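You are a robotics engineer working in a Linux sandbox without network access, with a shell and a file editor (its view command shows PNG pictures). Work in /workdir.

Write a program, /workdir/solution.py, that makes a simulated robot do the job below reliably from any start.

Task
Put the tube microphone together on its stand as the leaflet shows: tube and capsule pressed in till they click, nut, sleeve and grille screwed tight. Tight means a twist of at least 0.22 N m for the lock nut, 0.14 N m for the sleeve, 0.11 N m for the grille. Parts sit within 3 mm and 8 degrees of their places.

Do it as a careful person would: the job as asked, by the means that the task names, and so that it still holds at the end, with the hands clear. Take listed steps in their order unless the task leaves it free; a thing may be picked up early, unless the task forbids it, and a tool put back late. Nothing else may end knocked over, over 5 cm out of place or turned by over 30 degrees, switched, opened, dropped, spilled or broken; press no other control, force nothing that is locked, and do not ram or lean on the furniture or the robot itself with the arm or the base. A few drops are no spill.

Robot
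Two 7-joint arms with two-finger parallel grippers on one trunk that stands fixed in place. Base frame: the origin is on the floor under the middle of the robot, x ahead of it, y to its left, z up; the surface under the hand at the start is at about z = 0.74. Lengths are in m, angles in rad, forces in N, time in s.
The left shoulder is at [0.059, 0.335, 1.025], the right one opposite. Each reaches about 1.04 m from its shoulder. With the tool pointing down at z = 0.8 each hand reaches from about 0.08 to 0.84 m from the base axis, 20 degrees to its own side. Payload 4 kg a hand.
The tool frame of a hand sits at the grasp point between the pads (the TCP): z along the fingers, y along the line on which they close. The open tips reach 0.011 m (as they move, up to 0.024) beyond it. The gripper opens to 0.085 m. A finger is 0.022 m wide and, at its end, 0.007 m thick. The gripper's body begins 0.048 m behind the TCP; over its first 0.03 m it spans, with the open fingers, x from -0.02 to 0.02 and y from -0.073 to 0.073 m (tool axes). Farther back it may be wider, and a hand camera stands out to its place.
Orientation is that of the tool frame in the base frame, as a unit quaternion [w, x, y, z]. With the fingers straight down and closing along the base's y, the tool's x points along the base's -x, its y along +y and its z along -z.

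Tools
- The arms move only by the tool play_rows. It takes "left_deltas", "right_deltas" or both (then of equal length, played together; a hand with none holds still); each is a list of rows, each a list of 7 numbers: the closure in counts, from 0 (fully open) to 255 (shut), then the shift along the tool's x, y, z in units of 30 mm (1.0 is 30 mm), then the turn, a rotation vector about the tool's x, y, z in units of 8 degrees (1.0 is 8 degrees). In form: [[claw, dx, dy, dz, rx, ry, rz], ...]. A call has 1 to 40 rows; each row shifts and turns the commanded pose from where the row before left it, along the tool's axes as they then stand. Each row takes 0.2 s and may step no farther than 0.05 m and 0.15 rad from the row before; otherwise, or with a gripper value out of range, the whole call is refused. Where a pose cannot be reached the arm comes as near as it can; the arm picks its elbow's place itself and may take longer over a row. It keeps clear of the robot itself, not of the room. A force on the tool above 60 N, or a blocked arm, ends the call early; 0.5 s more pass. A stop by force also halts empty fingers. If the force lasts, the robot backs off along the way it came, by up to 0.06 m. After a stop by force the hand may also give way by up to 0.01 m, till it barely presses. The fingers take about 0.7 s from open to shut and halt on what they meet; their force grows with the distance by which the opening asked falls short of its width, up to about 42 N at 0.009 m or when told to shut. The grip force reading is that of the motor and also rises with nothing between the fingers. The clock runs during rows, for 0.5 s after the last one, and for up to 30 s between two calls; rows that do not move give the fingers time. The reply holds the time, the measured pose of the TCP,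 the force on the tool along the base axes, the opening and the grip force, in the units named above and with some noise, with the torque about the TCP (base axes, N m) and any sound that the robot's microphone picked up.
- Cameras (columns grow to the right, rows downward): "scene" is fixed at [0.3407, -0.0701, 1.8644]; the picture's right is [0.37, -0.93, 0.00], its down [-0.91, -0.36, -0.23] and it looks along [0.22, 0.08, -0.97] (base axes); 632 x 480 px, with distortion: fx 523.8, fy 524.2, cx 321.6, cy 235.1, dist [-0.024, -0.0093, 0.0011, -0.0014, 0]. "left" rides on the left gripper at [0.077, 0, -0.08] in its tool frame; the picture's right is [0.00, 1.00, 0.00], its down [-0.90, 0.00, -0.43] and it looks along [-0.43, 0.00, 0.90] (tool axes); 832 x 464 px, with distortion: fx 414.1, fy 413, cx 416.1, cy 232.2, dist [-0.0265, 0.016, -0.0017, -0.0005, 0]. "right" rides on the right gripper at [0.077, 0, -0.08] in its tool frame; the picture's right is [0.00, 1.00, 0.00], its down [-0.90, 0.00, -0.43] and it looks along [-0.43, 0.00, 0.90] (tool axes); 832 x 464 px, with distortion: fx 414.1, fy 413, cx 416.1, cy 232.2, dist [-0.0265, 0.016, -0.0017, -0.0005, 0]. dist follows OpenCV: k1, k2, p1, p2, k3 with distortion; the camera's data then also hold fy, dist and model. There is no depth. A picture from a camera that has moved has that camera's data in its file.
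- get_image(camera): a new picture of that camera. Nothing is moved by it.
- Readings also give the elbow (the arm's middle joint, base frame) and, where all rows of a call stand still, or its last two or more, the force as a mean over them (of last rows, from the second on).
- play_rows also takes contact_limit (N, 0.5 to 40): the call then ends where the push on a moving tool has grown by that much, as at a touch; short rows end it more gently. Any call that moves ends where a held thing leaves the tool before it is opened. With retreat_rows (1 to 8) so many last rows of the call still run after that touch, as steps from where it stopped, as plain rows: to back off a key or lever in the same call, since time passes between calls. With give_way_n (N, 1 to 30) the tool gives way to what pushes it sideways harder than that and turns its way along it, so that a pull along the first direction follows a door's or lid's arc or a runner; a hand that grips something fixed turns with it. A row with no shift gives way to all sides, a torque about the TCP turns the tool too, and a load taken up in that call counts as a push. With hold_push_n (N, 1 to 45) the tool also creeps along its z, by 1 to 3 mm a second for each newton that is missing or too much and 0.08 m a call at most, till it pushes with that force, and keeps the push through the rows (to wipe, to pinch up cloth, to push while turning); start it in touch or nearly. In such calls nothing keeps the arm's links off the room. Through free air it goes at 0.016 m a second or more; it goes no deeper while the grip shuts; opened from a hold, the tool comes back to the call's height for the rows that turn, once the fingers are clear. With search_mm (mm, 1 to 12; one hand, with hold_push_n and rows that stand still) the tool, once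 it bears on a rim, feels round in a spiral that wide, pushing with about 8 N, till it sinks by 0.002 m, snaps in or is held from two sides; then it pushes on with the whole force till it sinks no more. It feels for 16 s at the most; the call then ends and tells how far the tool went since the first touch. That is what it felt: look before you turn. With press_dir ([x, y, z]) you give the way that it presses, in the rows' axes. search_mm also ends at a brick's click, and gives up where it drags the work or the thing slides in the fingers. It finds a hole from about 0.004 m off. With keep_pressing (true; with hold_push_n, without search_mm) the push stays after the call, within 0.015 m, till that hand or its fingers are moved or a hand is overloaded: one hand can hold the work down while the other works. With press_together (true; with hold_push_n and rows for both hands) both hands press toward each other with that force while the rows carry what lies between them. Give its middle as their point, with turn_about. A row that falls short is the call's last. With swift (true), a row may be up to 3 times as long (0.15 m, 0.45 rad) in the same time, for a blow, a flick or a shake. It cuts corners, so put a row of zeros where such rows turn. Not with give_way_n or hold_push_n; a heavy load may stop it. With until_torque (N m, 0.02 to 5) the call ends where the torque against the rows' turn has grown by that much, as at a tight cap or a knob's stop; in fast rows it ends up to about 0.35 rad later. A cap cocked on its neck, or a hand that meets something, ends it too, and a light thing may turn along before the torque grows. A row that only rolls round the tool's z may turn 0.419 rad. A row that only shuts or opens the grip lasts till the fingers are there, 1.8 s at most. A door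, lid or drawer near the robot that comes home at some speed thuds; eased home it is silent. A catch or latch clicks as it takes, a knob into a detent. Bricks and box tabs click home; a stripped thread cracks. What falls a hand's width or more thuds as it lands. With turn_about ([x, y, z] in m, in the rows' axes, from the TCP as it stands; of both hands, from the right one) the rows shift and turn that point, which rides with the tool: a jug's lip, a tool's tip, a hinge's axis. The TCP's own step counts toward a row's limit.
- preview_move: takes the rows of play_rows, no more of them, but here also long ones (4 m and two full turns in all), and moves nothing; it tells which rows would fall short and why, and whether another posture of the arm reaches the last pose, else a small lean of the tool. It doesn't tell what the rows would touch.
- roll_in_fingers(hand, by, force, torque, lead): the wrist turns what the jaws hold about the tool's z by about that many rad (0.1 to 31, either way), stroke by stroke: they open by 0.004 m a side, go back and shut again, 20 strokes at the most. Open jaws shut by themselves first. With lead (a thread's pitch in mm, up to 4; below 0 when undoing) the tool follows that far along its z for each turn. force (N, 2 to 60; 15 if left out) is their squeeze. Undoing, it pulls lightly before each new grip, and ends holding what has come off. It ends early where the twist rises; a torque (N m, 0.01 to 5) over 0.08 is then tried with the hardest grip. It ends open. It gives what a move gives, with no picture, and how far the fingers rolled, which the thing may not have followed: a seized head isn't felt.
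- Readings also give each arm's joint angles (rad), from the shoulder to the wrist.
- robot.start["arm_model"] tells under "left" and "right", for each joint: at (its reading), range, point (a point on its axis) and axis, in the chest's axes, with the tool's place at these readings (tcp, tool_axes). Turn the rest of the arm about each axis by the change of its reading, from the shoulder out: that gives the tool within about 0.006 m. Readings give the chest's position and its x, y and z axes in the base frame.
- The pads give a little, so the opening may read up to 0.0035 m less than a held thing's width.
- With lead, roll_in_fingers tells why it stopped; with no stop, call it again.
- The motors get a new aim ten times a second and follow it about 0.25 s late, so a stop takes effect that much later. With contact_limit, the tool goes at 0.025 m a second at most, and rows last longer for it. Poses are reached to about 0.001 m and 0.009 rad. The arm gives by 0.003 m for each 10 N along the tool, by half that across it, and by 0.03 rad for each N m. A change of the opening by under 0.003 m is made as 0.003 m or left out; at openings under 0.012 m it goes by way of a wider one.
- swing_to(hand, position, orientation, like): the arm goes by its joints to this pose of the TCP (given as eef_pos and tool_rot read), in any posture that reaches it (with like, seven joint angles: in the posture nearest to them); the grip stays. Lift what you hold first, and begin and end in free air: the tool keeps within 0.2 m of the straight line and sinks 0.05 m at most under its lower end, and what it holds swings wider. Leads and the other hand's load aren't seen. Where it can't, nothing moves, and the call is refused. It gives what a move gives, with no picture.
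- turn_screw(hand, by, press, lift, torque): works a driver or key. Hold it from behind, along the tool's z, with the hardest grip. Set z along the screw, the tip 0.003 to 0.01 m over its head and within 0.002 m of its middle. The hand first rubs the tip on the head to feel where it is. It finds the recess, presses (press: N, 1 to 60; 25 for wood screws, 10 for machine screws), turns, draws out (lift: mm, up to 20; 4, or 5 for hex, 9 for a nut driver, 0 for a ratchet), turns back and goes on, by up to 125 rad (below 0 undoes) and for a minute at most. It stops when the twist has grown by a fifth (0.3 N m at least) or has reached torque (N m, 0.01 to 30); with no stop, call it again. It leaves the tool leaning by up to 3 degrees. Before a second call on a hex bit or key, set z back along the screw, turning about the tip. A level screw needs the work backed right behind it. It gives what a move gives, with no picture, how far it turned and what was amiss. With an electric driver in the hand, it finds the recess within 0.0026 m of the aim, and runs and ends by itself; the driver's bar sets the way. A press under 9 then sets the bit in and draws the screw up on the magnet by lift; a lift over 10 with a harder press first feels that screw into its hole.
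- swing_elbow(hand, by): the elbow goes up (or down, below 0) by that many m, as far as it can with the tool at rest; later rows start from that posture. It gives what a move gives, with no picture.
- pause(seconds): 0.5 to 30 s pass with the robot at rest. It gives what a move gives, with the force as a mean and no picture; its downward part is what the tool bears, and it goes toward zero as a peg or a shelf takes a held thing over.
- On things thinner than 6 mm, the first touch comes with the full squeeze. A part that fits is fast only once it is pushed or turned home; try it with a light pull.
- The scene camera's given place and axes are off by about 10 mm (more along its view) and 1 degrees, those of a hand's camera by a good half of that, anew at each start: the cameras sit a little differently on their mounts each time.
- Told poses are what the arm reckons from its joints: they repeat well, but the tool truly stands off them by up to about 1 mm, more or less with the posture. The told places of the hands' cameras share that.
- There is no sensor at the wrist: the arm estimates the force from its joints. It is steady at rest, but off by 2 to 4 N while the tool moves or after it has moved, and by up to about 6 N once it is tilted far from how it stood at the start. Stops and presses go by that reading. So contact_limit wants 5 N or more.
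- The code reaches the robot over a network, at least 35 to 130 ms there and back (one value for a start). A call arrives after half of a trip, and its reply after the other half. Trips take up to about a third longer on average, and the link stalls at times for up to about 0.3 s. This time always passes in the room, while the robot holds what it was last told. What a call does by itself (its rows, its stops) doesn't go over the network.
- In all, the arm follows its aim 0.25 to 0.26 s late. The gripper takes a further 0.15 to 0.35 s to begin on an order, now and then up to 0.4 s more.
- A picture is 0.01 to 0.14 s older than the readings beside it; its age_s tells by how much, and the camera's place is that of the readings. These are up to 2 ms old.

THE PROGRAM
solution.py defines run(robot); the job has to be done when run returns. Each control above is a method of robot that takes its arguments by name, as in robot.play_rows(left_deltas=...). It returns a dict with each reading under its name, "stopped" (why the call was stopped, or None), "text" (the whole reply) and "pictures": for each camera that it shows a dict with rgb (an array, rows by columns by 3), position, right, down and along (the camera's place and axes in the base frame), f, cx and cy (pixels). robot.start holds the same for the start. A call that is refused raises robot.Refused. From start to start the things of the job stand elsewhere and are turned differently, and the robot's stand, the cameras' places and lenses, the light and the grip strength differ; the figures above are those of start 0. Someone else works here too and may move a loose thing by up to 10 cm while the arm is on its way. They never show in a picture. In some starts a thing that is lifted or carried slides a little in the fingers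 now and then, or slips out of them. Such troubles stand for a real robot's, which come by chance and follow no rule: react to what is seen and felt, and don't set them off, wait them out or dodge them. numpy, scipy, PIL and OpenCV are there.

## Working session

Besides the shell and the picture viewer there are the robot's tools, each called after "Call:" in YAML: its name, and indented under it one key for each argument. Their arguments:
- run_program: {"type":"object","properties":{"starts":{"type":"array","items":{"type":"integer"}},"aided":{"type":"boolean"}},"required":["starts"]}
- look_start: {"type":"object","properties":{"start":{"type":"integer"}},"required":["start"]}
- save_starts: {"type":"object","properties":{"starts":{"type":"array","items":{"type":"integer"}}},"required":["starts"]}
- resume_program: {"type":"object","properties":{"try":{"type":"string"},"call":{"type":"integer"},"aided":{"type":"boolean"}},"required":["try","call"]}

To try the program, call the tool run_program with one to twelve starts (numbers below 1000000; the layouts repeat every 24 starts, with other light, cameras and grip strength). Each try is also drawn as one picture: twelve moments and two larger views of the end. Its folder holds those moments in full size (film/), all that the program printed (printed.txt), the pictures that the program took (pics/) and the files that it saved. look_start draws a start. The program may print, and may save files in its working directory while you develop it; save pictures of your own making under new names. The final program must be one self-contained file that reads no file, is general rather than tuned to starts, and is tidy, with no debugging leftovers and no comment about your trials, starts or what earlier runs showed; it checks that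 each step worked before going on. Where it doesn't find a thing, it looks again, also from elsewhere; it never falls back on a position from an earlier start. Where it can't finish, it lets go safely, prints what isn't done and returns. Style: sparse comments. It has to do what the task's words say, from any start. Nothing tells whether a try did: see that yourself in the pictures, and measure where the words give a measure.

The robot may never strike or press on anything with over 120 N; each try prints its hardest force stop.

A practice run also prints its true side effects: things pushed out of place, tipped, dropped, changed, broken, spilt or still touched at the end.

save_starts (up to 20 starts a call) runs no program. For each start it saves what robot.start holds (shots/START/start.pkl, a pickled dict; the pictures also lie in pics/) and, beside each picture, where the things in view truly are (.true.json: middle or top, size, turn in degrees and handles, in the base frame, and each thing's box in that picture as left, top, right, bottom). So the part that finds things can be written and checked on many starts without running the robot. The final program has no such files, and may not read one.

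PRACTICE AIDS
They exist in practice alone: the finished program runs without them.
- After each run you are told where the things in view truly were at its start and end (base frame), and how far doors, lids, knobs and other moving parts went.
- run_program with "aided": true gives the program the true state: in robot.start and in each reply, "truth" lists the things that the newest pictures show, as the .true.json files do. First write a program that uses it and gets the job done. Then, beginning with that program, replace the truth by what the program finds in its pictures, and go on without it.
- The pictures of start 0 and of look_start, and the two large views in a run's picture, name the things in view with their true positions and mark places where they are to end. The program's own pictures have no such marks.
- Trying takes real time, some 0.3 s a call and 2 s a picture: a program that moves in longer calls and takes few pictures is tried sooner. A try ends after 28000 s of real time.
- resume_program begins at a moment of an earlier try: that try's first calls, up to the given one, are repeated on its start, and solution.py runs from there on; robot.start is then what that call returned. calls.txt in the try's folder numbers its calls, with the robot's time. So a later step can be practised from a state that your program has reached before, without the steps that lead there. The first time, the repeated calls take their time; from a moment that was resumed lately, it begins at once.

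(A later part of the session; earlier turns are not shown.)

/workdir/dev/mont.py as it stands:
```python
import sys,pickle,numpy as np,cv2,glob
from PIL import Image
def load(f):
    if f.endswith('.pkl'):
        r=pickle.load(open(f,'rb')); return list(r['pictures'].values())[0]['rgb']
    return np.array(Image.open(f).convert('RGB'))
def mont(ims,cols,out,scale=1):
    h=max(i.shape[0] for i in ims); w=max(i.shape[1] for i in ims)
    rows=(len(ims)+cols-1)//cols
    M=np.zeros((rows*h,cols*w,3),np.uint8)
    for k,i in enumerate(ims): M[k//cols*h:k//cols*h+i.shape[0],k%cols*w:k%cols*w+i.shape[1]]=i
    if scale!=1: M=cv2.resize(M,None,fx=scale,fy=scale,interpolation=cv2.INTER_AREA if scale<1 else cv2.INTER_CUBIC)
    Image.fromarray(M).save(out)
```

```bash
cd /workdir; grep -E "calibrate" runs/037_start357/log.txt; grep -v "^#" runs/037_start357/log.txt | awk '/== tube/{f=1} f' | cut -c1-150 | tail -n +12 | head -120; ls runs/037_start357 | grep -v ov_
```

```text
  calibrate [ 0.5  2.7 -4.5] [ 0.26 -0.35  0.44] [474.5 109.3 739.9] z=[ 0. -0.  1.] hx=-7.5 [0.48 0.67]
  calibrate [ -1.3  -2.6 -11.7] [ 0.02 -0.03  0.05] [477.  110.4 740.3] z=[ 0. -0.  1.] hx=-7.7 [0.5  0.37]
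  calibrate [ -1.   -2.5 -11.8] [ 0.08 -0.1   0.15] [477.2 109.6 741.1] z=[ 0. -0.  1.] hx=-7.9 [0.53 0.37]
  calibrate [-0.9  1.9 -3.7] [ 0.06 -0.17 -0.59] [476.3 108.4 738.8] z=[0. 0. 1.] hx=-6.5 [0.47 0.16]
  calibrate [-4.2 -1.  -3.8] [-0.51  0.6  -1.15] [476.3 108.5 738.7] z=[0. 0. 1.] hx=-5.1 [0.37 0.3 ]
REFUSED swing_to {'hand': 'right', 'position': [0.432, -0.014, 0.926], 'orientation': [-0.51, 0.433, 0.665, 0.332]} it found no way there; nothing mov
  held tube slid [-0.2  0.   0.1] turned [-0.  0. -0.] sup [0.39 0.42]
  base moved [ 0.8 -0.4  0.4] 0.0 sup [0.43 0.47 0.46] [ 0.2  0.3 40. ] 
  held tube slid [-0.3  0.   0.3] turned [-0.   0.2  0. ] sup [0.27 0.32]
  base moved [ 0.  -0.2  0.3] -0.0 sup [0.4  0.2  0.39] [ 0.1  0.4 40. ] 
  held tube slid [-0.1 -0.   0.1] turned [-0. -0. -0.] sup [0.35 0.38]
  base moved [-0.1  0.   0.1] -0.0 sup [0.39 0.37 0.39] [-0.   0.4 40. ] 
  lowered tube -0.5
  seated tube [0.8 0.7 0.2] z=[0.002 0.002 1.   ] hx=0.0 sup 0.68 col 0.84 1 False
  == sleeve real 966s
  plan sleeve 0.8 right (75, 0) direct open 70 0s
  hunt sleeve [794.2   7.9 763. ] z=[-1.    -0.016  0.   ] hx=0.5 sup 0.49 col 0.95
  spot sleeve [794.2   7.9 762.9] z=[-1.    -0.016 -0.   ] hx=-166.9 moved [-0.1 -0.7  0.1] 0.2 sup 0.48 col 0.95 [0.48, 0.25]
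  spot leaflet [832.2  84.6 739.9] z=[0. 0. 1.] hx=0.9 moved [2.1 2.1 0. ] 0.1 sup 0.46 col 0.87 [0.46]
  plan sleeve 0.3 right (75, 0) direct open 70 0s
  spot sleeve [794.    8.1 763.4] z=[-1.    -0.017  0.   ] hx=-35.6 moved [-0.2  0.2  0.5] 0.0 sup 0.45 col 0.91 [0.45]
  held sleeve slid [ 0.4  0.1 -0.6] turned [-0.  -0.  -0.1] sup [0.28 0.41]
  RECOVER the right arm was stopped: stopped (right hand): the held thing left the tool; the commanded pose is now the measured one
  == sleeve real 988s
  hunt sleeve [ 516.7 -292.3  762.9] z=[-0.931  0.365 -0.   ] hx=154.0 sup 0.39 col 0.93
  hunt capsule [ 492.4 -331.5  752. ] z=[-1.     0.019  0.   ] hx=-14.1 sup 0.17 col 0.60
  hunt sleeve [ 516.6 -291.4  763.4] z=[-0.931  0.364  0.   ] hx=-28.8 sup 0.42 col 0.83
  plan sleeve 0.7 left (75, 0) direct open 70 0s
  hunt sleeve [ 513.7 -290.   762.7] z=[-0.943  0.331  0.   ] hx=-21.7 sup 0.17 col 0.94
  spot sleeve [ 513.2 -290.1  763.3] z=[-0.942  0.336  0.   ] hx=-30.9 moved [-3.4  1.3 -0.2] 1.7 sup 0.16 col 0.96 [0.16, 0.18]
  plan sleeve 0.0 left (75, 0) direct open 70 0s
  spot sleeve [ 510.  -288.8  763.2] z=[-0.943  0.334  0.   ] hx=-21.4 moved [-3.2  1.3 -0.1] 0.2 sup 0.14 col 0.90 [0.14]
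  held sleeve slid [-0.1 -0.3  2.4] turned [0.  3.3 0. ] sup [0.09 0.06]
  held sleeve slid [ 0.  -0.2  0.1] turned [-0.  0. -0.] sup [0.09 0.09]
  base moved [-1.9  4.1  0. ] 0.0 sup [0.38 0.42 0.  ] [-0.   0.4 40. ] 
  held sleeve slid [ 0.   0.  -0.1] turned [0. 0. 0.] sup [0.12 0.1 ]
  base moved [0. 0. 0.] 0.0 sup [0.1  0.33 0.  ] [-0.   0.4 40. ] 
  held sleeve slid [ 0.1 -0.  -0. ] turned [-0.  0. -0.] sup [0.09 0.11]
  base moved [-0.1 -0.1  0. ] 0.0 sup [0.26 0.12 0.  ] [-0.   0.4 40. ] 
  lowered sleeve 14.1
  held sleeve slid [-0.1  0.1  0.1] turned [-0.  0. -0.] sup [0.08 0.08]
  lowered sleeve 13.8
  held sleeve slid [-0.1 -0.   0.1] turned [ 0. -0.  0.] sup [0.1  0.08]
  base moved [-1.  -0.3  0. ] 0.0 sup [0.2  0.22 0.  ] [-0.   0.4 40. ] 
  held sleeve slid [-0.   0.1  0. ] turned [-0. -0. -0.] sup [0.1 0.1]
  base moved [0. 0. 0.] 0.0 sup [0.1  0.18 0.02] [-0.   0.4 40. ] 
  held sleeve slid [ 0.  -0.  -0.1] turned [-0.  0. -0.] sup [0.1 0.1]
  base moved [-0.3 -0.2  0.1] -0.0 sup [0.19 0.31 0.  ] [-0.   0.4 40. ] 
  lowered sleeve 28.7
  held sleeve slid [ 0.   0.  -0.1] turned [ 0. -0.  0.] sup [0.08 0.07]
  lowered sleeve 28.9
  held sleeve slid [-0.  -0.2  0.1] turned [ 0. -0.  0.] sup [0.09 0.09]
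  base moved [ 0.6  0.4 -0. ] -0.0 sup [0.08 0.18 0.  ] [-0.   0.4 40. ] 
  held sleeve slid [-0.   0.1  0.2] turned [-0.  0. -0.] sup [0.11 0.1 ]
  base moved [0. 0. 0.] 0.0 sup [0.1  0.16 0.04] [-0.   0.4 40. ] 
  held sleeve slid [-0. -0. -0.] turned [-0.  0. -0.] sup [0.1  0.12]
  base moved [-0.5 -0.2  0.1] -0.0 sup [0.14 0.31 0.  ] [-0.   0.4 40. ] 
  lowered sleeve 28.6
  held sleeve slid [ 0.1 -0.   0.2] turned [0. 0. 0.] sup [0.1  0.11]
  lowered sleeve 28.5
  RECOVER it does not go onto its seat
  held sleeve slid [0.1 0.  0.1] turned [0. 0. 0.] sup [0.11 0.13]
  lowered sleeve -3.1
  == sleeve real 1194s
  plan sleeve 0.8 left (60, 0) direct open 70 0s
  hunt sleeve [570.2 354.8 762.8] z=[ 0.007 -1.    -0.   ] hx=-88.4 sup 0.19 col 0.94
  spot sleeve [569.6 354.1 762.8] z=[ 0.015 -1.    -0.   ] hx=-88.7 moved [-0.4  1.1 -0.2] 0.8 sup 0.20 col 0.94 [0.2, 0.23]
  plan sleeve 0.2 left (60, 0) direct open 70 0s
  spot sleeve [570.9 353.5 762.9] z=[ 0.022 -1.    -0.   ] hx=-88.1 moved [ 1.3 -0.6  0. ] 0.4 sup 0.19 col 0.92 [0.19]
  held sleeve slid [ 2.6 -0.3  0.1] turned [0.  0.2 0. ] sup [0.11 0.11]
  held sleeve slid [0.1 0.  0.1] turned [0. 0. 0.] sup [0.12 0.14]
  base moved [-2.1  2.3 -0.1] 0.0 sup [0.3  0.34 0.19] [-0.   0.4 40. ] 
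  held sleeve slid [-4.2 -0.1  3.6] turned [-0.  -2.9 -0. ] sup [0.1  0.11]
  base moved [ 0.1  0.1 -0. ] 0.0 sup [0.19 0.13 0.08] [ 0.   0.4 40. ] 
  held sleeve slid [-0.  -0.  -0.1] turned [ 0. -0.  0.] sup [0.14 0.14]
  base moved [ 0.3  0.  -0.1] 0.0 sup [0.15 0.11 0.08] [ 0.1  0.5 40. ] 
  lowered sleeve 25.5
  held sleeve slid [-0.1 -0.  -0. ] turned [-0. -0. -0.] sup [0.14 0.15]
  lowered sleeve 25.5
  held sleeve slid [0.1 0.  0.1] turned [-0.  0. -0.] sup [0.17 0.11]
  base moved [-0.5 -0.4 -0. ] 0.0 sup [0.23 0.29 0.17] [ 0.1  0.5 40. ] 
  held sleeve slid [ 0.1  0.  -0.1] turned [-0. -0. -0.] sup [0.14 0.09]
  base moved [ 0.3 -0.4 -0.3] -0.0 sup [0.17 0.14 0.07] [ 0.1  0.5 40. ] 
  held sleeve slid [-0. -0.  0.] turned [ 0. -0.  0.] sup [0.1  0.13]
  base moved [ 0.6 -0.4 -0.4] -0.0 sup [0.15 0.15 0.07] [ 0.   0.6 40. ] 
  lowered sleeve 26.1
  held sleeve slid [-0.  0. -0.] turned [-0. -0. -0.] sup [0.13 0.16]
  lowered sleeve 26.1
  seated sleeve [ 0.1 -0.  -2.9] z=[0.001 0.    1.   ] hx=-0.0 sup 0.02 col 0.58 NO 1 False
  base moved [ 3.2 -5.1  0.3] -0.0 sup [0.15 0.19 0.25] [ 0.2  0.4 40. ] 
  seated sleeve [-0.2  0.2  0.4] z=[ 0.001 -0.     1.   ] hx=-0.0 sup 0.07 col 0.81 NO 2 False
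  seated sleeve [ 2.   3.2 -2.9] z=[0.009 0.    1.   ] hx=-0.0 sup 0.13 col 0.76 2 True
  RECOVER it is not on its seat
  == sleeve real 1325s
  plan sleeve 0.8 left (0, 0) direct open 70 0s
  hunt sleeve False sup 0.00 col 0.00 NO
  spot sleeve [474.3 106.9 820.4] z=[ 0.007 -0.007  1.   ] hx=-6.2 moved [-4.  -4.6  5. ] 0.4 sup 0.34 col 0.68 [0.34]
  plan sleeve -0.0 left (0, 0) direct open 70 0s
  spot sleeve [473.6 106.7 820.5] z=[ 0.01  -0.005  1.   ] hx=-6.2 moved [-0.7 -0.1  0.1] 0.2 sup 0.37 col 0.69 [0.37]
  held sleeve slid [-0.7 -0.9  6. ] turned [0.1 2.7 0. ] sup [0.18 0.1 ]
  base moved [ 3.5  0.4 -0.6] -0.0 sup [0.3  0.35 0.06] [ 0.2  0.4 40. ] 
  held sleeve slid [ 0.  -0.1  0.1] turned [ 0. -0. -0.] sup [0.18 0.13]
  base moved [ 0.1 -0.2 -0.8] -0.0 sup [0.22 0.13 0.04] [-0.   0.5 40. ] 
  held sleeve slid [ 0.1 -0.  -0.1] turned [ 0. -0. -0.] sup [0.13 0.12]
  base moved [ 0.1 -0.3 -1. ] 0.0 sup [0.19 0.15 0.03] [-0.1  0.5 40. ] 
  lowered sleeve 18.3
  held sleeve slid [0.2 0.1 0. ] turned [-0.1  0.1  0. ] sup [0.07 0.08]
  lowered sleeve 18.3
  held sleeve slid [ 3.9 -0.6 -1.6] turned [ 0.1  3.1 -0. ] sup [0.19 0.15]
  base moved [ 0.4  0.3 -0. ] -0.0 sup [0.32 0.37 0.07] [-0.2  0.6 40. ] 
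  held sleeve slid [ 0.  -0.1 -0.2] turned [-0. -0.  0.] sup [0.18 0.19]
  base moved [ 0.  -0.2 -0.4] -0.0 sup [0.22 0.14 0.04] [-0.3  0.8 40. ] 
  held sleeve slid [ 0.  0. -0.] turned [ 0. -0. -0.] sup [0.15 0.18]
  base moved [ 0.  -0.2 -0.7] -0.0 sup [0.19 0.14 0.03] [-0.3  1.  40. ] 
  lowered sleeve 20.9
  held sleeve slid [ 0.3  0.  -0.3] turned [-0.  0.  0.] sup [0.15 0.09]
  lowered sleeve 21.0
  held sleeve slid [ 2.9 -0.2 -0.8] turned [ 0.1  2.8 -0. ] sup [0.15 0.18]
  base moved [ 0.3 -0.   0.2] -0.0 sup [0.32 0.37 0.07] [-0.4  1.2 40. ] 
  held sleeve slid [-0.1  0.   0.1] turned [-0. -0.  0.] sup [0.24 0.21]
  base moved [-0.  -0.1 -0.1] -0.0 sup [0.23 0.15 0.05] [-0.6  1.3 40. ] 
  held sleeve slid [ 0. -0. -0.] turned [ 0.  0. -0.] sup [0.17 0.2 ]
  base moved [-0.  -0.1 -0.4] -0.0 sup [0.19 0.15 0.04] [-0.7  1.4 40. ] 
  lowered sleeve 21.6
  held sleeve slid [ 0.2  0.  -0.2] turned [-0.  0.  0.] sup [0.21 0.17]
calls.txt
film
film.png
log.txt
pics
printed.txt
solution.py
state_057_ring.pkl
state_071_ring.pkl
state_105_ring.pkl
state_127_mount.pkl
state_204_mount.pkl
state_227_nut.pkl
state_274_body.pkl
state_303_tube.pkl
state_334_sleeve.pkl
state_349_sleeve.pkl
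state_415_sleeve.pkl
state_460_sleeve.pkl
```

View /workdir/runs/037_start357/film.png

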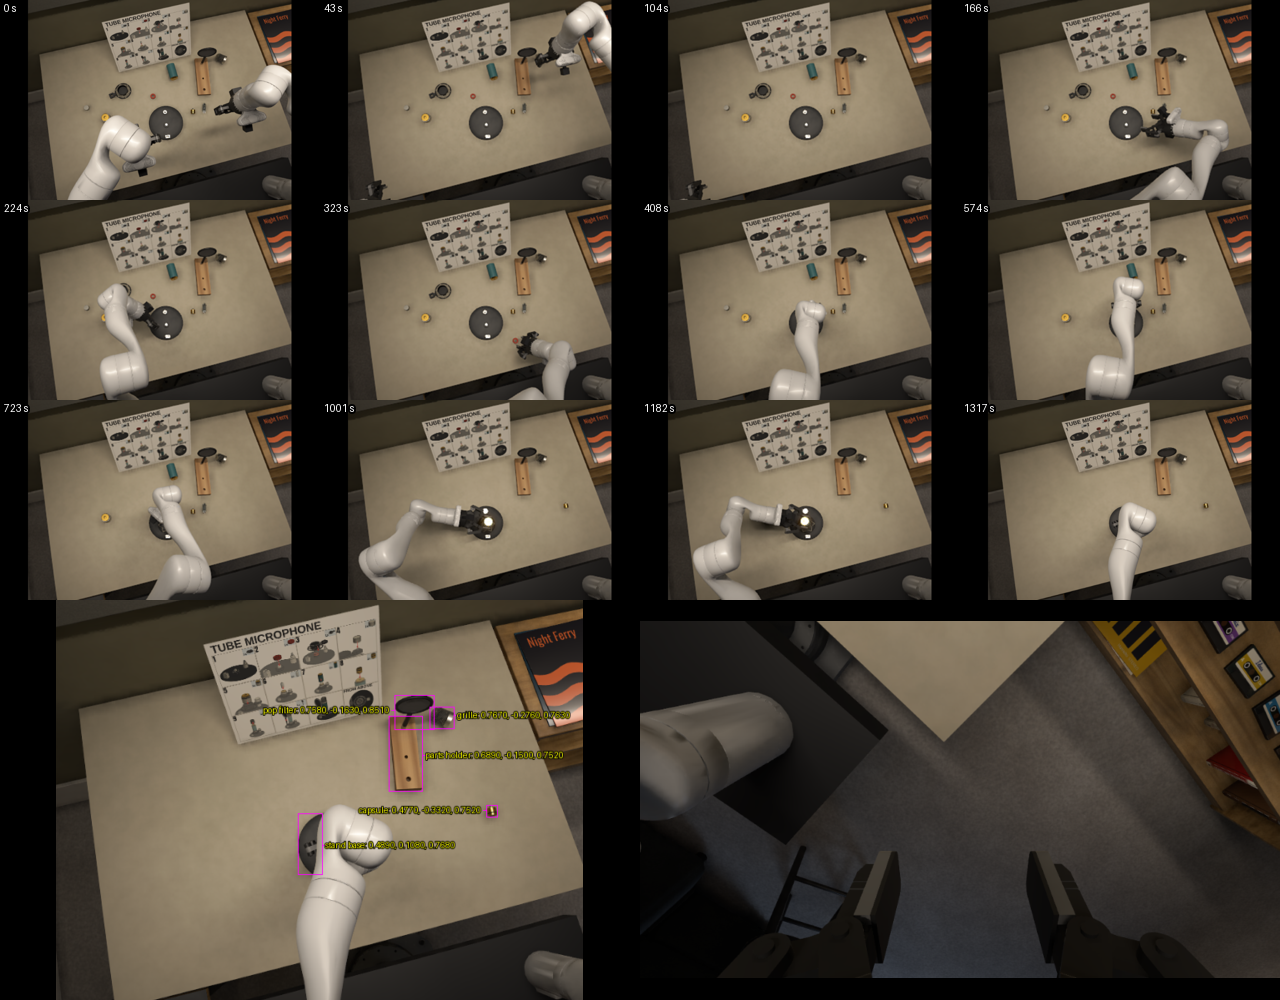

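```bash
cd /workdir; cat dev/t18.py | head -40; cat dev/common.py; ls dev; cat dev/build.py; grep -E "^#|calibrate" runs/037_start357/log.txt | head -70 | cut -c1-200
```

```text
from common import *
def fingers(v,w):
    half,tip=w/2,fingertip(w)
    hand=Solids.one(frame((0,0,-0.063)),(0.02,half/2+0.052,0.015))
    for side in (1,-1):
        hand += Solids.one(frame((0, side * (half + 0.0035), tip - 0.0188)), (0.011, 0.0035, 0.0188))
        hand += Solids.one(frame((0, side * (half + 0.008), tip - 0.027)), (0.008, 0.007, 0.014))
        hand += Solids.one(frame((0, side * (half + 0.018), tip - 0.052)), (0.016, 0.019, 0.014))
    return hand.at(v.tool)
def load(r,tag):
    s=pickle.load(open(sorted(glob.glob(f'{rundir(r)}/state_*{tag}*.pkl'))[0],'rb')); b=Bench(); vars(b).update(s['bench']); return b,{h['side']:h for h in s['hands']}
def hview(r,n,H,w=None):
    side=[l.split()[2] for l in open(rundir(r)+'/log.txt') if l.startswith(f'#{n} ')][0]
    v=runview(r,n,H[side]['mount']); v.table=H[side]['table']
    if w is not None: v.blockers=fingers(v,w)
    return v
def save(ims,c,name='a'):
    ims=ims+[ims[0]*0]*(-len(ims)%c); cv2.imwrite(f'/workdir/pics/{name}.png',np.vstack([np.hstack(ims[k:k+c]) for k in range(0,len(ims),c)])[...,::-1])
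if __name__=='__main__':
    b,H=load('025_start36','mount'); ims=[]
    for n in (65,67,69,72):
        v=hview('025_start36',n,H,0.054)
        im=(255*(np.clip(v.raw,0,255)/255.)**0.5).astype(np.uint8)[130:464,170:620]
        ims.append(cv2.resize(im,None,fx=2,fy=2,interpolation=cv2.INTER_CUBIC))
    save(ims,2)
import glob,pickle,sys,os,time,json
for _f in sorted(glob.glob('/workdir/src/*.py')): exec(compile(open(_f).read(),_f,'exec'))
sys.path.insert(0,'/workdir/dev')
from mont import mont
np.set_printoptions(suppress=True,linewidth=200,precision=4)
def oldviews(d,h):
    x=np.load(d+'/he.npy'); out=[]
    for f in sorted(glob.glob(f'{d}/snap*{h}.pkl')):
        l,r=pickle.load(open(f,'rb')); v=View(r['pictures'][h],nudge(x)); v.reading=l; v.raw=r['pictures'][h]['rgb']; out.append(v)
    return out
def draw(v,items,crop=None,zoom=3,size=None,others=Solids()):
    im=(255*(np.clip(v.rgb,0,255)/255.)**0.6).astype(np.uint8)
    U=[v.outline(s,p,others)[1] for s,p in items]
    allu=np.vstack(U+[np.zeros((0,2))])
    if crop is None: 
        if len(allu)==0: allu=np.array([[0,0],v.size])
        c=(allu.min(0)+allu.max(0))/2; r=(allu.max(0)-allu.min(0)).max()/2*1.1+8; crop=(c[0]-r,c[1]-r,2*r,2*r)
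    if size: zoom=size/crop[2]
    A=np.array([[zoom,0,-crop[0]*zoom],[0,zoom,-crop[1]*zoom]],float)
    im=cv2.warpAffine(im,A,(int(round(crop[2]*zoom)),int(round(crop[3]*zoom))),flags=cv2.INTER_CUBIC)
    for k,u in enumerate(U):
        for a in u: cv2.circle(im,tuple(int(t) for t in np.round((a-crop[:2])*zoom*16)),12,[(0,255,0),(255,0,255),(0,255,255),(255,255,0)][k%4],-1,cv2.LINE_AA,4)
    return im
def P(x,y,z,yaw=0): return frame((x,y,z),turn(Z*yaw*DEG))
def lying(name,x,y,yaw,r,mid): return P(x,y,TABLE+r*MM,yaw)@spin(Y,90*DEG)@frame((0,0,-mid*MM))
from PIL import Image
def rundir(r): return glob.glob(f'/workdir/runs/{r}*')[0]
def runview(r,n,mount=np.eye(4),cam=None):
    f=glob.glob(f'{rundir(r)}/pics/{n:03d}_{cam or "*"}.png')[0]; d=json.load(open(f[:-3]+'json')); d['rgb']=np.array(Image.open(f).convert('RGB'))
    v=View(d,mount); v.tool=v.told@inv(CAMERA); v.raw=d['rgb']; return v
def state(r,tag): return pickle.load(open(glob.glob(f'{rundir(r)}/state_*{tag}.pkl')[-1],'rb'))
def show(p): return f'{(p[:3,3]/MM).round(2)} z={p[:3,2].round(3)} hx={heading(p[:3,0])/DEG:.1f}'
def runview(r,n,mount=np.eye(4),cam=None):
    d=rundir(r); calls=[int(l.split()[0][1:]) for l in open(d+'/log.txt') if l.startswith('#') and 'get_image' in l]
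    F=sorted(f for f in glob.glob(d+'/pics/*.png') if not os.path.basename(f).startswith('000_')); F.sort(key=lambda f:int(os.path.basename(f).split('_')[0]))
    f=F[len(F)-len(calls)+calls.index(n)]; d=json.load(open(f[:-3]+'json')); d['rgb']=np.array(Image.open(f).convert('RGB'))
    v=View(d,mount); v.tool=v.told@inv(CAMERA); v.raw=d['rgb']; return v
ba0.py
ba1.py
base0.py
build.py
cfg.py
chaos.py
common.py
dims.py
e1.py
e2.py
e3.py
exp1.py
exp2.py
exp3.py
exp4.py
exp5.py
exp6.py
exp7.py
fitdims.py
found_100.pkl
found_101.pkl
found_102.pkl
found_103.pkl
found_104.pkl
found_105.pkl
found_106.pkl
found_107.pkl
found_108.pkl
found_109.pkl
found_110.pkl
found_111.pkl
found_112.pkl
found_113.pkl
found_114.pkl
found_115.pkl
found_116.pkl
found_117.pkl
found_118.pkl
found_119.pkl
found_120.pkl
found_121.pkl
found_122.pkl
found_123.pkl
full.py
kin0.py
lg.py
mont.py
names.py
ov.py
ovs.py
p40.py
p41.py
p42.py
p43.py
prof.py
rect.py
seeds.py
strips.pkl
sub.py
sum.sh
sv.py
sv_truth.pkl
t1.py
t10.py
t11.py
t12.py
t13.py
t14.py
t15.py
t16.py
t17.py
t18.py
t19.py
t2.py
t20.py
t21.py
t22.py
t23.py
t24.py
t25.py
t26.py
t27.py
t28.py
t29.py
t3.py
t30.py
t31.py
t32.py
t33.py
t34.py
t35.py
t36.py
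t37.py
t38.py
t39.py
t4.py
t40.py
t41.py
t5.py
t50.py
t51.py
t52.py
t53.py
t54.py
t55.py
t56.py
t57.py
t58.py
t6.py
t60.py
t61.py
t62.py
t63.py
t64.py
t65.py
t66.py
t7.py
t8.py
t9.py
t_cal.py
t_ik.py
t_truth.py
truth.py
wrap.py
x_body.py
x_tube.py
import sys,glob,base64
src=''.join(open(f).read() for f in sorted(glob.glob('/workdir/src/*.py')))
if len(sys.argv)>1:
    st=[a for a in sys.argv[1:] if a.endswith('.pkl')]
    src+=f'\nSTATE={[base64.b64encode(open(f,"rb").read()) for f in st]!r}\n'+open('/workdir/dev/wrap.py').read()
    for a in sys.argv[1:]:
        if a.endswith('.py'): src+='\n'+open(a).read()
compile(src,'solution.py','exec')
open('/workdir/solution.py','w').write(src)
#1 swing_to right t=2.8 pos=[0.269, -0.519, 1.0999] F=[2.2, -1.2, 0.8] T=[0.15, 0.36, 0.06] w=0.0853 g=0.0
#2 swing_to left t=4.7 pos=[0.4204, 0.4215, 1.0396] F=[-1.7, -1.1, 0.7] T=[0.16, -0.24, -0.04] w=0.0853 g=0.1
#3 get_image left
#4 swing_to left t=9.6 pos=[0.7768, 0.2429, 1.3424] F=[1.6, 2.0, 3.0] T=[0.45, 0.6, -0.24] w=0.0853 g=0.1
#5 swing_to left t=14.8 pos=[0.793, 0.523, 1.1003] F=[-0.9, -2.3, 2.1] T=[0.07, 0.25, 0.2] w=0.0853 g=0.1
#6 swing_to left t=17.2 pos=[0.6401, 0.421, 1.0404] F=[-1.3, -0.8, -0.1] T=[0.16, -0.14, 0.02] w=0.0853 g=0.1
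#7 get_image left
#8 swing_to left t=19.5 pos=[0.6203, 0.1402, 1.0401] F=[0.3, -0.3, 0.8] T=[0.03, 0.0, 0.01] w=0.0853 g=0.1
#9 get_image left
#10 swing_to left t=24.9 pos=[0.8271, 0.3762, 1.3862] F=[0.4, -1.1, 3.0] T=[0.04, 0.81, 0.35] w=0.0853 g=0.2
#11 swing_to left t=30.2 pos=[0.2705, 0.5207, 1.1001] F=[1.6, -0.6, 2.0] T=[0.2, 0.33, -0.01] w=0.0853 g=0.0
#12 swing_to right t=34.7 pos=[0.4275, 0.0365, 1.0473] F=[0.8, -1.8, 0.3] T=[0.2, 0.05, 0.09] w=0.0853 g=0.0
#13 swing_to right t=35.6 pos=[0.3982, 0.0811, 1.0398] F=[-1.2, -2.2, 0.9] T=[0.28, -0.16, 0.04] w=0.0853 g=0.0
#14 get_image right
#15 swing_to right t=39.7 pos=[0.4192, -0.2196, 1.0395] F=[-0.8, 0.4, 0.8] T=[-0.16, -0.05, -0.01] w=0.0853 g=0.1
#16 get_image right
#17 swing_to right t=42.8 pos=[0.6387, -0.199, 1.039] F=[-0.4, -0.6, 0.3] T=[0.06, -0.03, -0.01] w=0.0853 g=0.1
#18 get_image right
  calibrate [ 0.5  2.7 -4.5] [ 0.26 -0.35  0.44] [474.5 109.3 739.9] z=[ 0. -0.  1.] hx=-7.5 [0.48 0.67]
  calibrate [ -1.3  -2.6 -11.7] [ 0.02 -0.03  0.05] [477.  110.4 740.3] z=[ 0. -0.  1.] hx=-7.7 [0.5  0.37]
#19 swing_to right t=75.0 pos=[0.5074, 0.0809, 0.8847] F=[1.3, -1.2, 0.3] T=[0.16, 0.16, 0.08] w=0.0853 g=0.1
#20 get_image right
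#21 swing_to right t=86.5 pos=[0.4701, 0.1379, 0.8849] F=[-0.3, -2.1, -1.2] T=[0.19, 0.12, 0.03] w=0.0853 g=0.0
#22 get_image right
#23 swing_to right t=94.1 pos=[0.5127, 0.0427, 0.8426] F=[1.2, -1.5, 0.5] T=[0.11, 0.15, 0.06] w=0.0853 g=0.1
#24 swing_to right t=97.4 pos=[0.5286, 0.0051, 0.8266] F=[2.9, -0.2, 0.8] T=[-0.14, 0.25, 0.4] w=0.0853 g=0.0
#25 get_image right
  calibrate [ -1.   -2.5 -11.8] [ 0.08 -0.1   0.15] [477.2 109.6 741.1] z=[ 0. -0.  1.] hx=-7.9 [0.53 0.37]
#26 swing_to right t=103.9 pos=[0.2688, -0.5197, 1.0999] F=[0.6, 0.1, 0.4] T=[-0.02, 0.15, -0.11] w=0.0853 g=0.0
#27 swing_to left t=107.9 pos=[0.4884, 0.1089, 0.8902] F=[-0.6, 0.5, 0.7] T=[-0.11, 0.08, 0.02] w=0.0853 g=0.1
#28 get_image left
#29 swing_to left t=118.0 pos=[0.4922, 0.1091, 0.8904] F=[-0.3, -0.8, 0.2] T=[0.09, -0.04, 0.0] w=0.0853 g=0.1
#30 get_image left
#31 swing_to left t=124.4 pos=[0.6203, 0.2406, 0.8231] F=[-0.1, 0.2, 3.2] T=[0.2, 0.36, 0.04] w=0.0853 g=0.1
#32 swing_to left t=126.4 pos=[0.4913, 0.1906, 0.8436] F=[1.3, 1.6, 4.0] T=[0.48, 0.41, -0.29] w=0.0853 g=0.1
#33 swing_to left t=129.5 pos=[0.491, 0.2221, 0.8243] F=[1.6, 2.8, 3.6] T=[0.63, 0.17, -0.32] w=0.0853 g=0.2
#34 get_image left
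  calibrate [-0.9  1.9 -3.7] [ 0.06 -0.17 -0.59] [476.3 108.4 738.8] z=[0. 0. 1.] hx=-6.5 [0.47 0.16]
#35 swing_to left t=134.5 pos=[0.4755, 0.1957, 0.9818] F=[-1.2, 0.4, 1.6] T=[0.14, -0.02, 0.0] w=0.0853 g=0.0
#36 get_image left
#37 swing_to left t=141.9 pos=[0.6639, -0.0181, 1.4583] F=[0.9, 2.5, 3.5] T=[0.76, 0.46, -0.14] w=0.0853 g=0.1
#38 swing_to left t=148.9 pos=[0.6019, 0.1011, 1.1055] F=[-1.8, -1.1, 1.3] T=[-0.11, 0.16, 0.15] w=0.0853 g=0.0
#39 swing_to left t=151.3 pos=[0.4406, 0.0222, 0.9768] F=[-2.4, -0.3, 1.7] T=[-0.12, -0.19, 0.01] w=0.0853 g=0.0
#40 get_image left
#41 swing_to left t=166.1 pos=[0.4462, 0.017, 0.9043] F=[-1.0, -2.1, 1.0] T=[0.08, -0.06, 0.08] w=0.0853 g=0.0
#42 get_image left
#43 swing_to left t=173.6 pos=[0.7483, -0.0137, 1.349] F=[0.3, 1.0, 3.3] T=[0.35, 0.61, 0.13] w=0.0853 g=0.0
#44 swing_to left t=180.9 pos=[0.5447, 0.091, 0.9665] F=[1.7, 2.7, 3.1] T=[0.43, 0.09, -0.13] w=0.0853 g=0.0
#45 swing_to left t=182.6 pos=[0.5073, 0.2026, 0.9049] F=[0.8, -1.5, 2.3] T=[0.63, 0.04, -0.26] w=0.0853 g=0.1
#46 get_image left
#47 swing_to left t=187.8 pos=[0.5228, 0.1651, 0.8695] F=[-0.6, 1.2, 0.5] T=[0.08, -0.15, -0.03] w=0.0853 g=0.2
#48 get_image left
#49 swing_to left t=195.2 pos=[0.7385, -0.0728, 1.2958] F=[-0.6, 0.6, 3.1] T=[0.59, 0.61, 0.12] w=0.0853 g=0.0
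#50 swing_to left t=202.2 pos=[0.5859, 0.0766, 0.9362] F=[-2.7, -1.7, -0.4] T=[0.19, 0.0, 0.06] w=0.0853 g=0.1
#51 swing_to left t=204.1 pos=[0.4567, 0.0505, 0.8703] F=[-2.7, -1.7, 0.9] T=[0.1, -0.19, -0.04] w=0.0853 g=0.1
#52 get_image left
#53 swing_to left t=211.3 pos=[0.7424, -0.0643, 1.2832] F=[0.8, 0.7, 2.2] T=[0.41, 0.56, 0.0] w=0.0853 g=0.1
#54 swing_to left t=218.2 pos=[0.541, -0.0052, 0.9472] F=[0.3, 1.0, 1.0] T=[0.11, 0.07, -0.13] w=0.0853 g=0.0
#55 swing_to left t=220.5 pos=[0.5078, 0.175, 0.8684] F=[0.0, -0.8, 3.9] T=[0.42, -0.18, -0.06] w=0.0853 g=0.1
#56 get_image left
  calibrate [-4.2 -1.  -3.8] [-0.51  0.6  -1.15] [476.3 108.5 738.7] z=[0. 0. 1.] hx=-5.1 [0.37 0.3 ]
#57 pause seconds=0.5 t=224.1
#58 play_rows 1 rows claw 99 sum [0. 0. 0. 0. 0. 0.] t=225.6 pos=[0.5077, 0.1745, 0.8683] F=[0.1, -0.8, 3.6] T=[0.39, -0.17, -0.05] w=0.0524 g=0.0
#59 swing_to left t=227.3 pos=[0.6416, 0.1593, 0.8478] F=[-0.9, -0.1, 0.3] T=[0.11, -0.09, 0.02] w=0.0524 g=0.0
#60 get_image left
#61 play_rows 2 rows claw 99 sum [ 0.02 -0.02  1.33 -0.   -0.    0.  ] contact_limit=10 t=230.1 pos=[0.6419, 0.1534, 0.8078] F=[-0.3, 0.0, 2.2] T=[0.14, 0.13, -0.03] w=0.0524 g=0.2
#62 get_image left
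#63 play_rows 4 rows claw 99 sum [ 0.04 -0.01  1.33  0.    0.    0.  ] contact_limit=8 t=232.4 pos=[0.6432, 0.1476, 0.7684] F=[-2.1, 0.4, 1.6] T=[0.06, -0.23, 0.04] w=0.0524 g=0.0
#64 play_rows 1 rows claw 183 sum [0. 0. 0. 0. 0. 0.] t=234.6 pos=[0.6432, 0.148, 0.7691] F=[-2.1, 0.9, 3.8] T=[-0.01, -0.22, -0.03] w=0.0252 g=3.8
#65 play_rows 7 rows claw 183 sum [-0.28 -0.01 -1.65  0.01  0.01 -0.01] contact_limit=30 t=237.2 pos=[0.6432, 0.1478, 0.8194] F=[-1.7, 1.0, 1.6] T=[-0.04, -0.23, -0.08] w=0.0252 g=3.4
```

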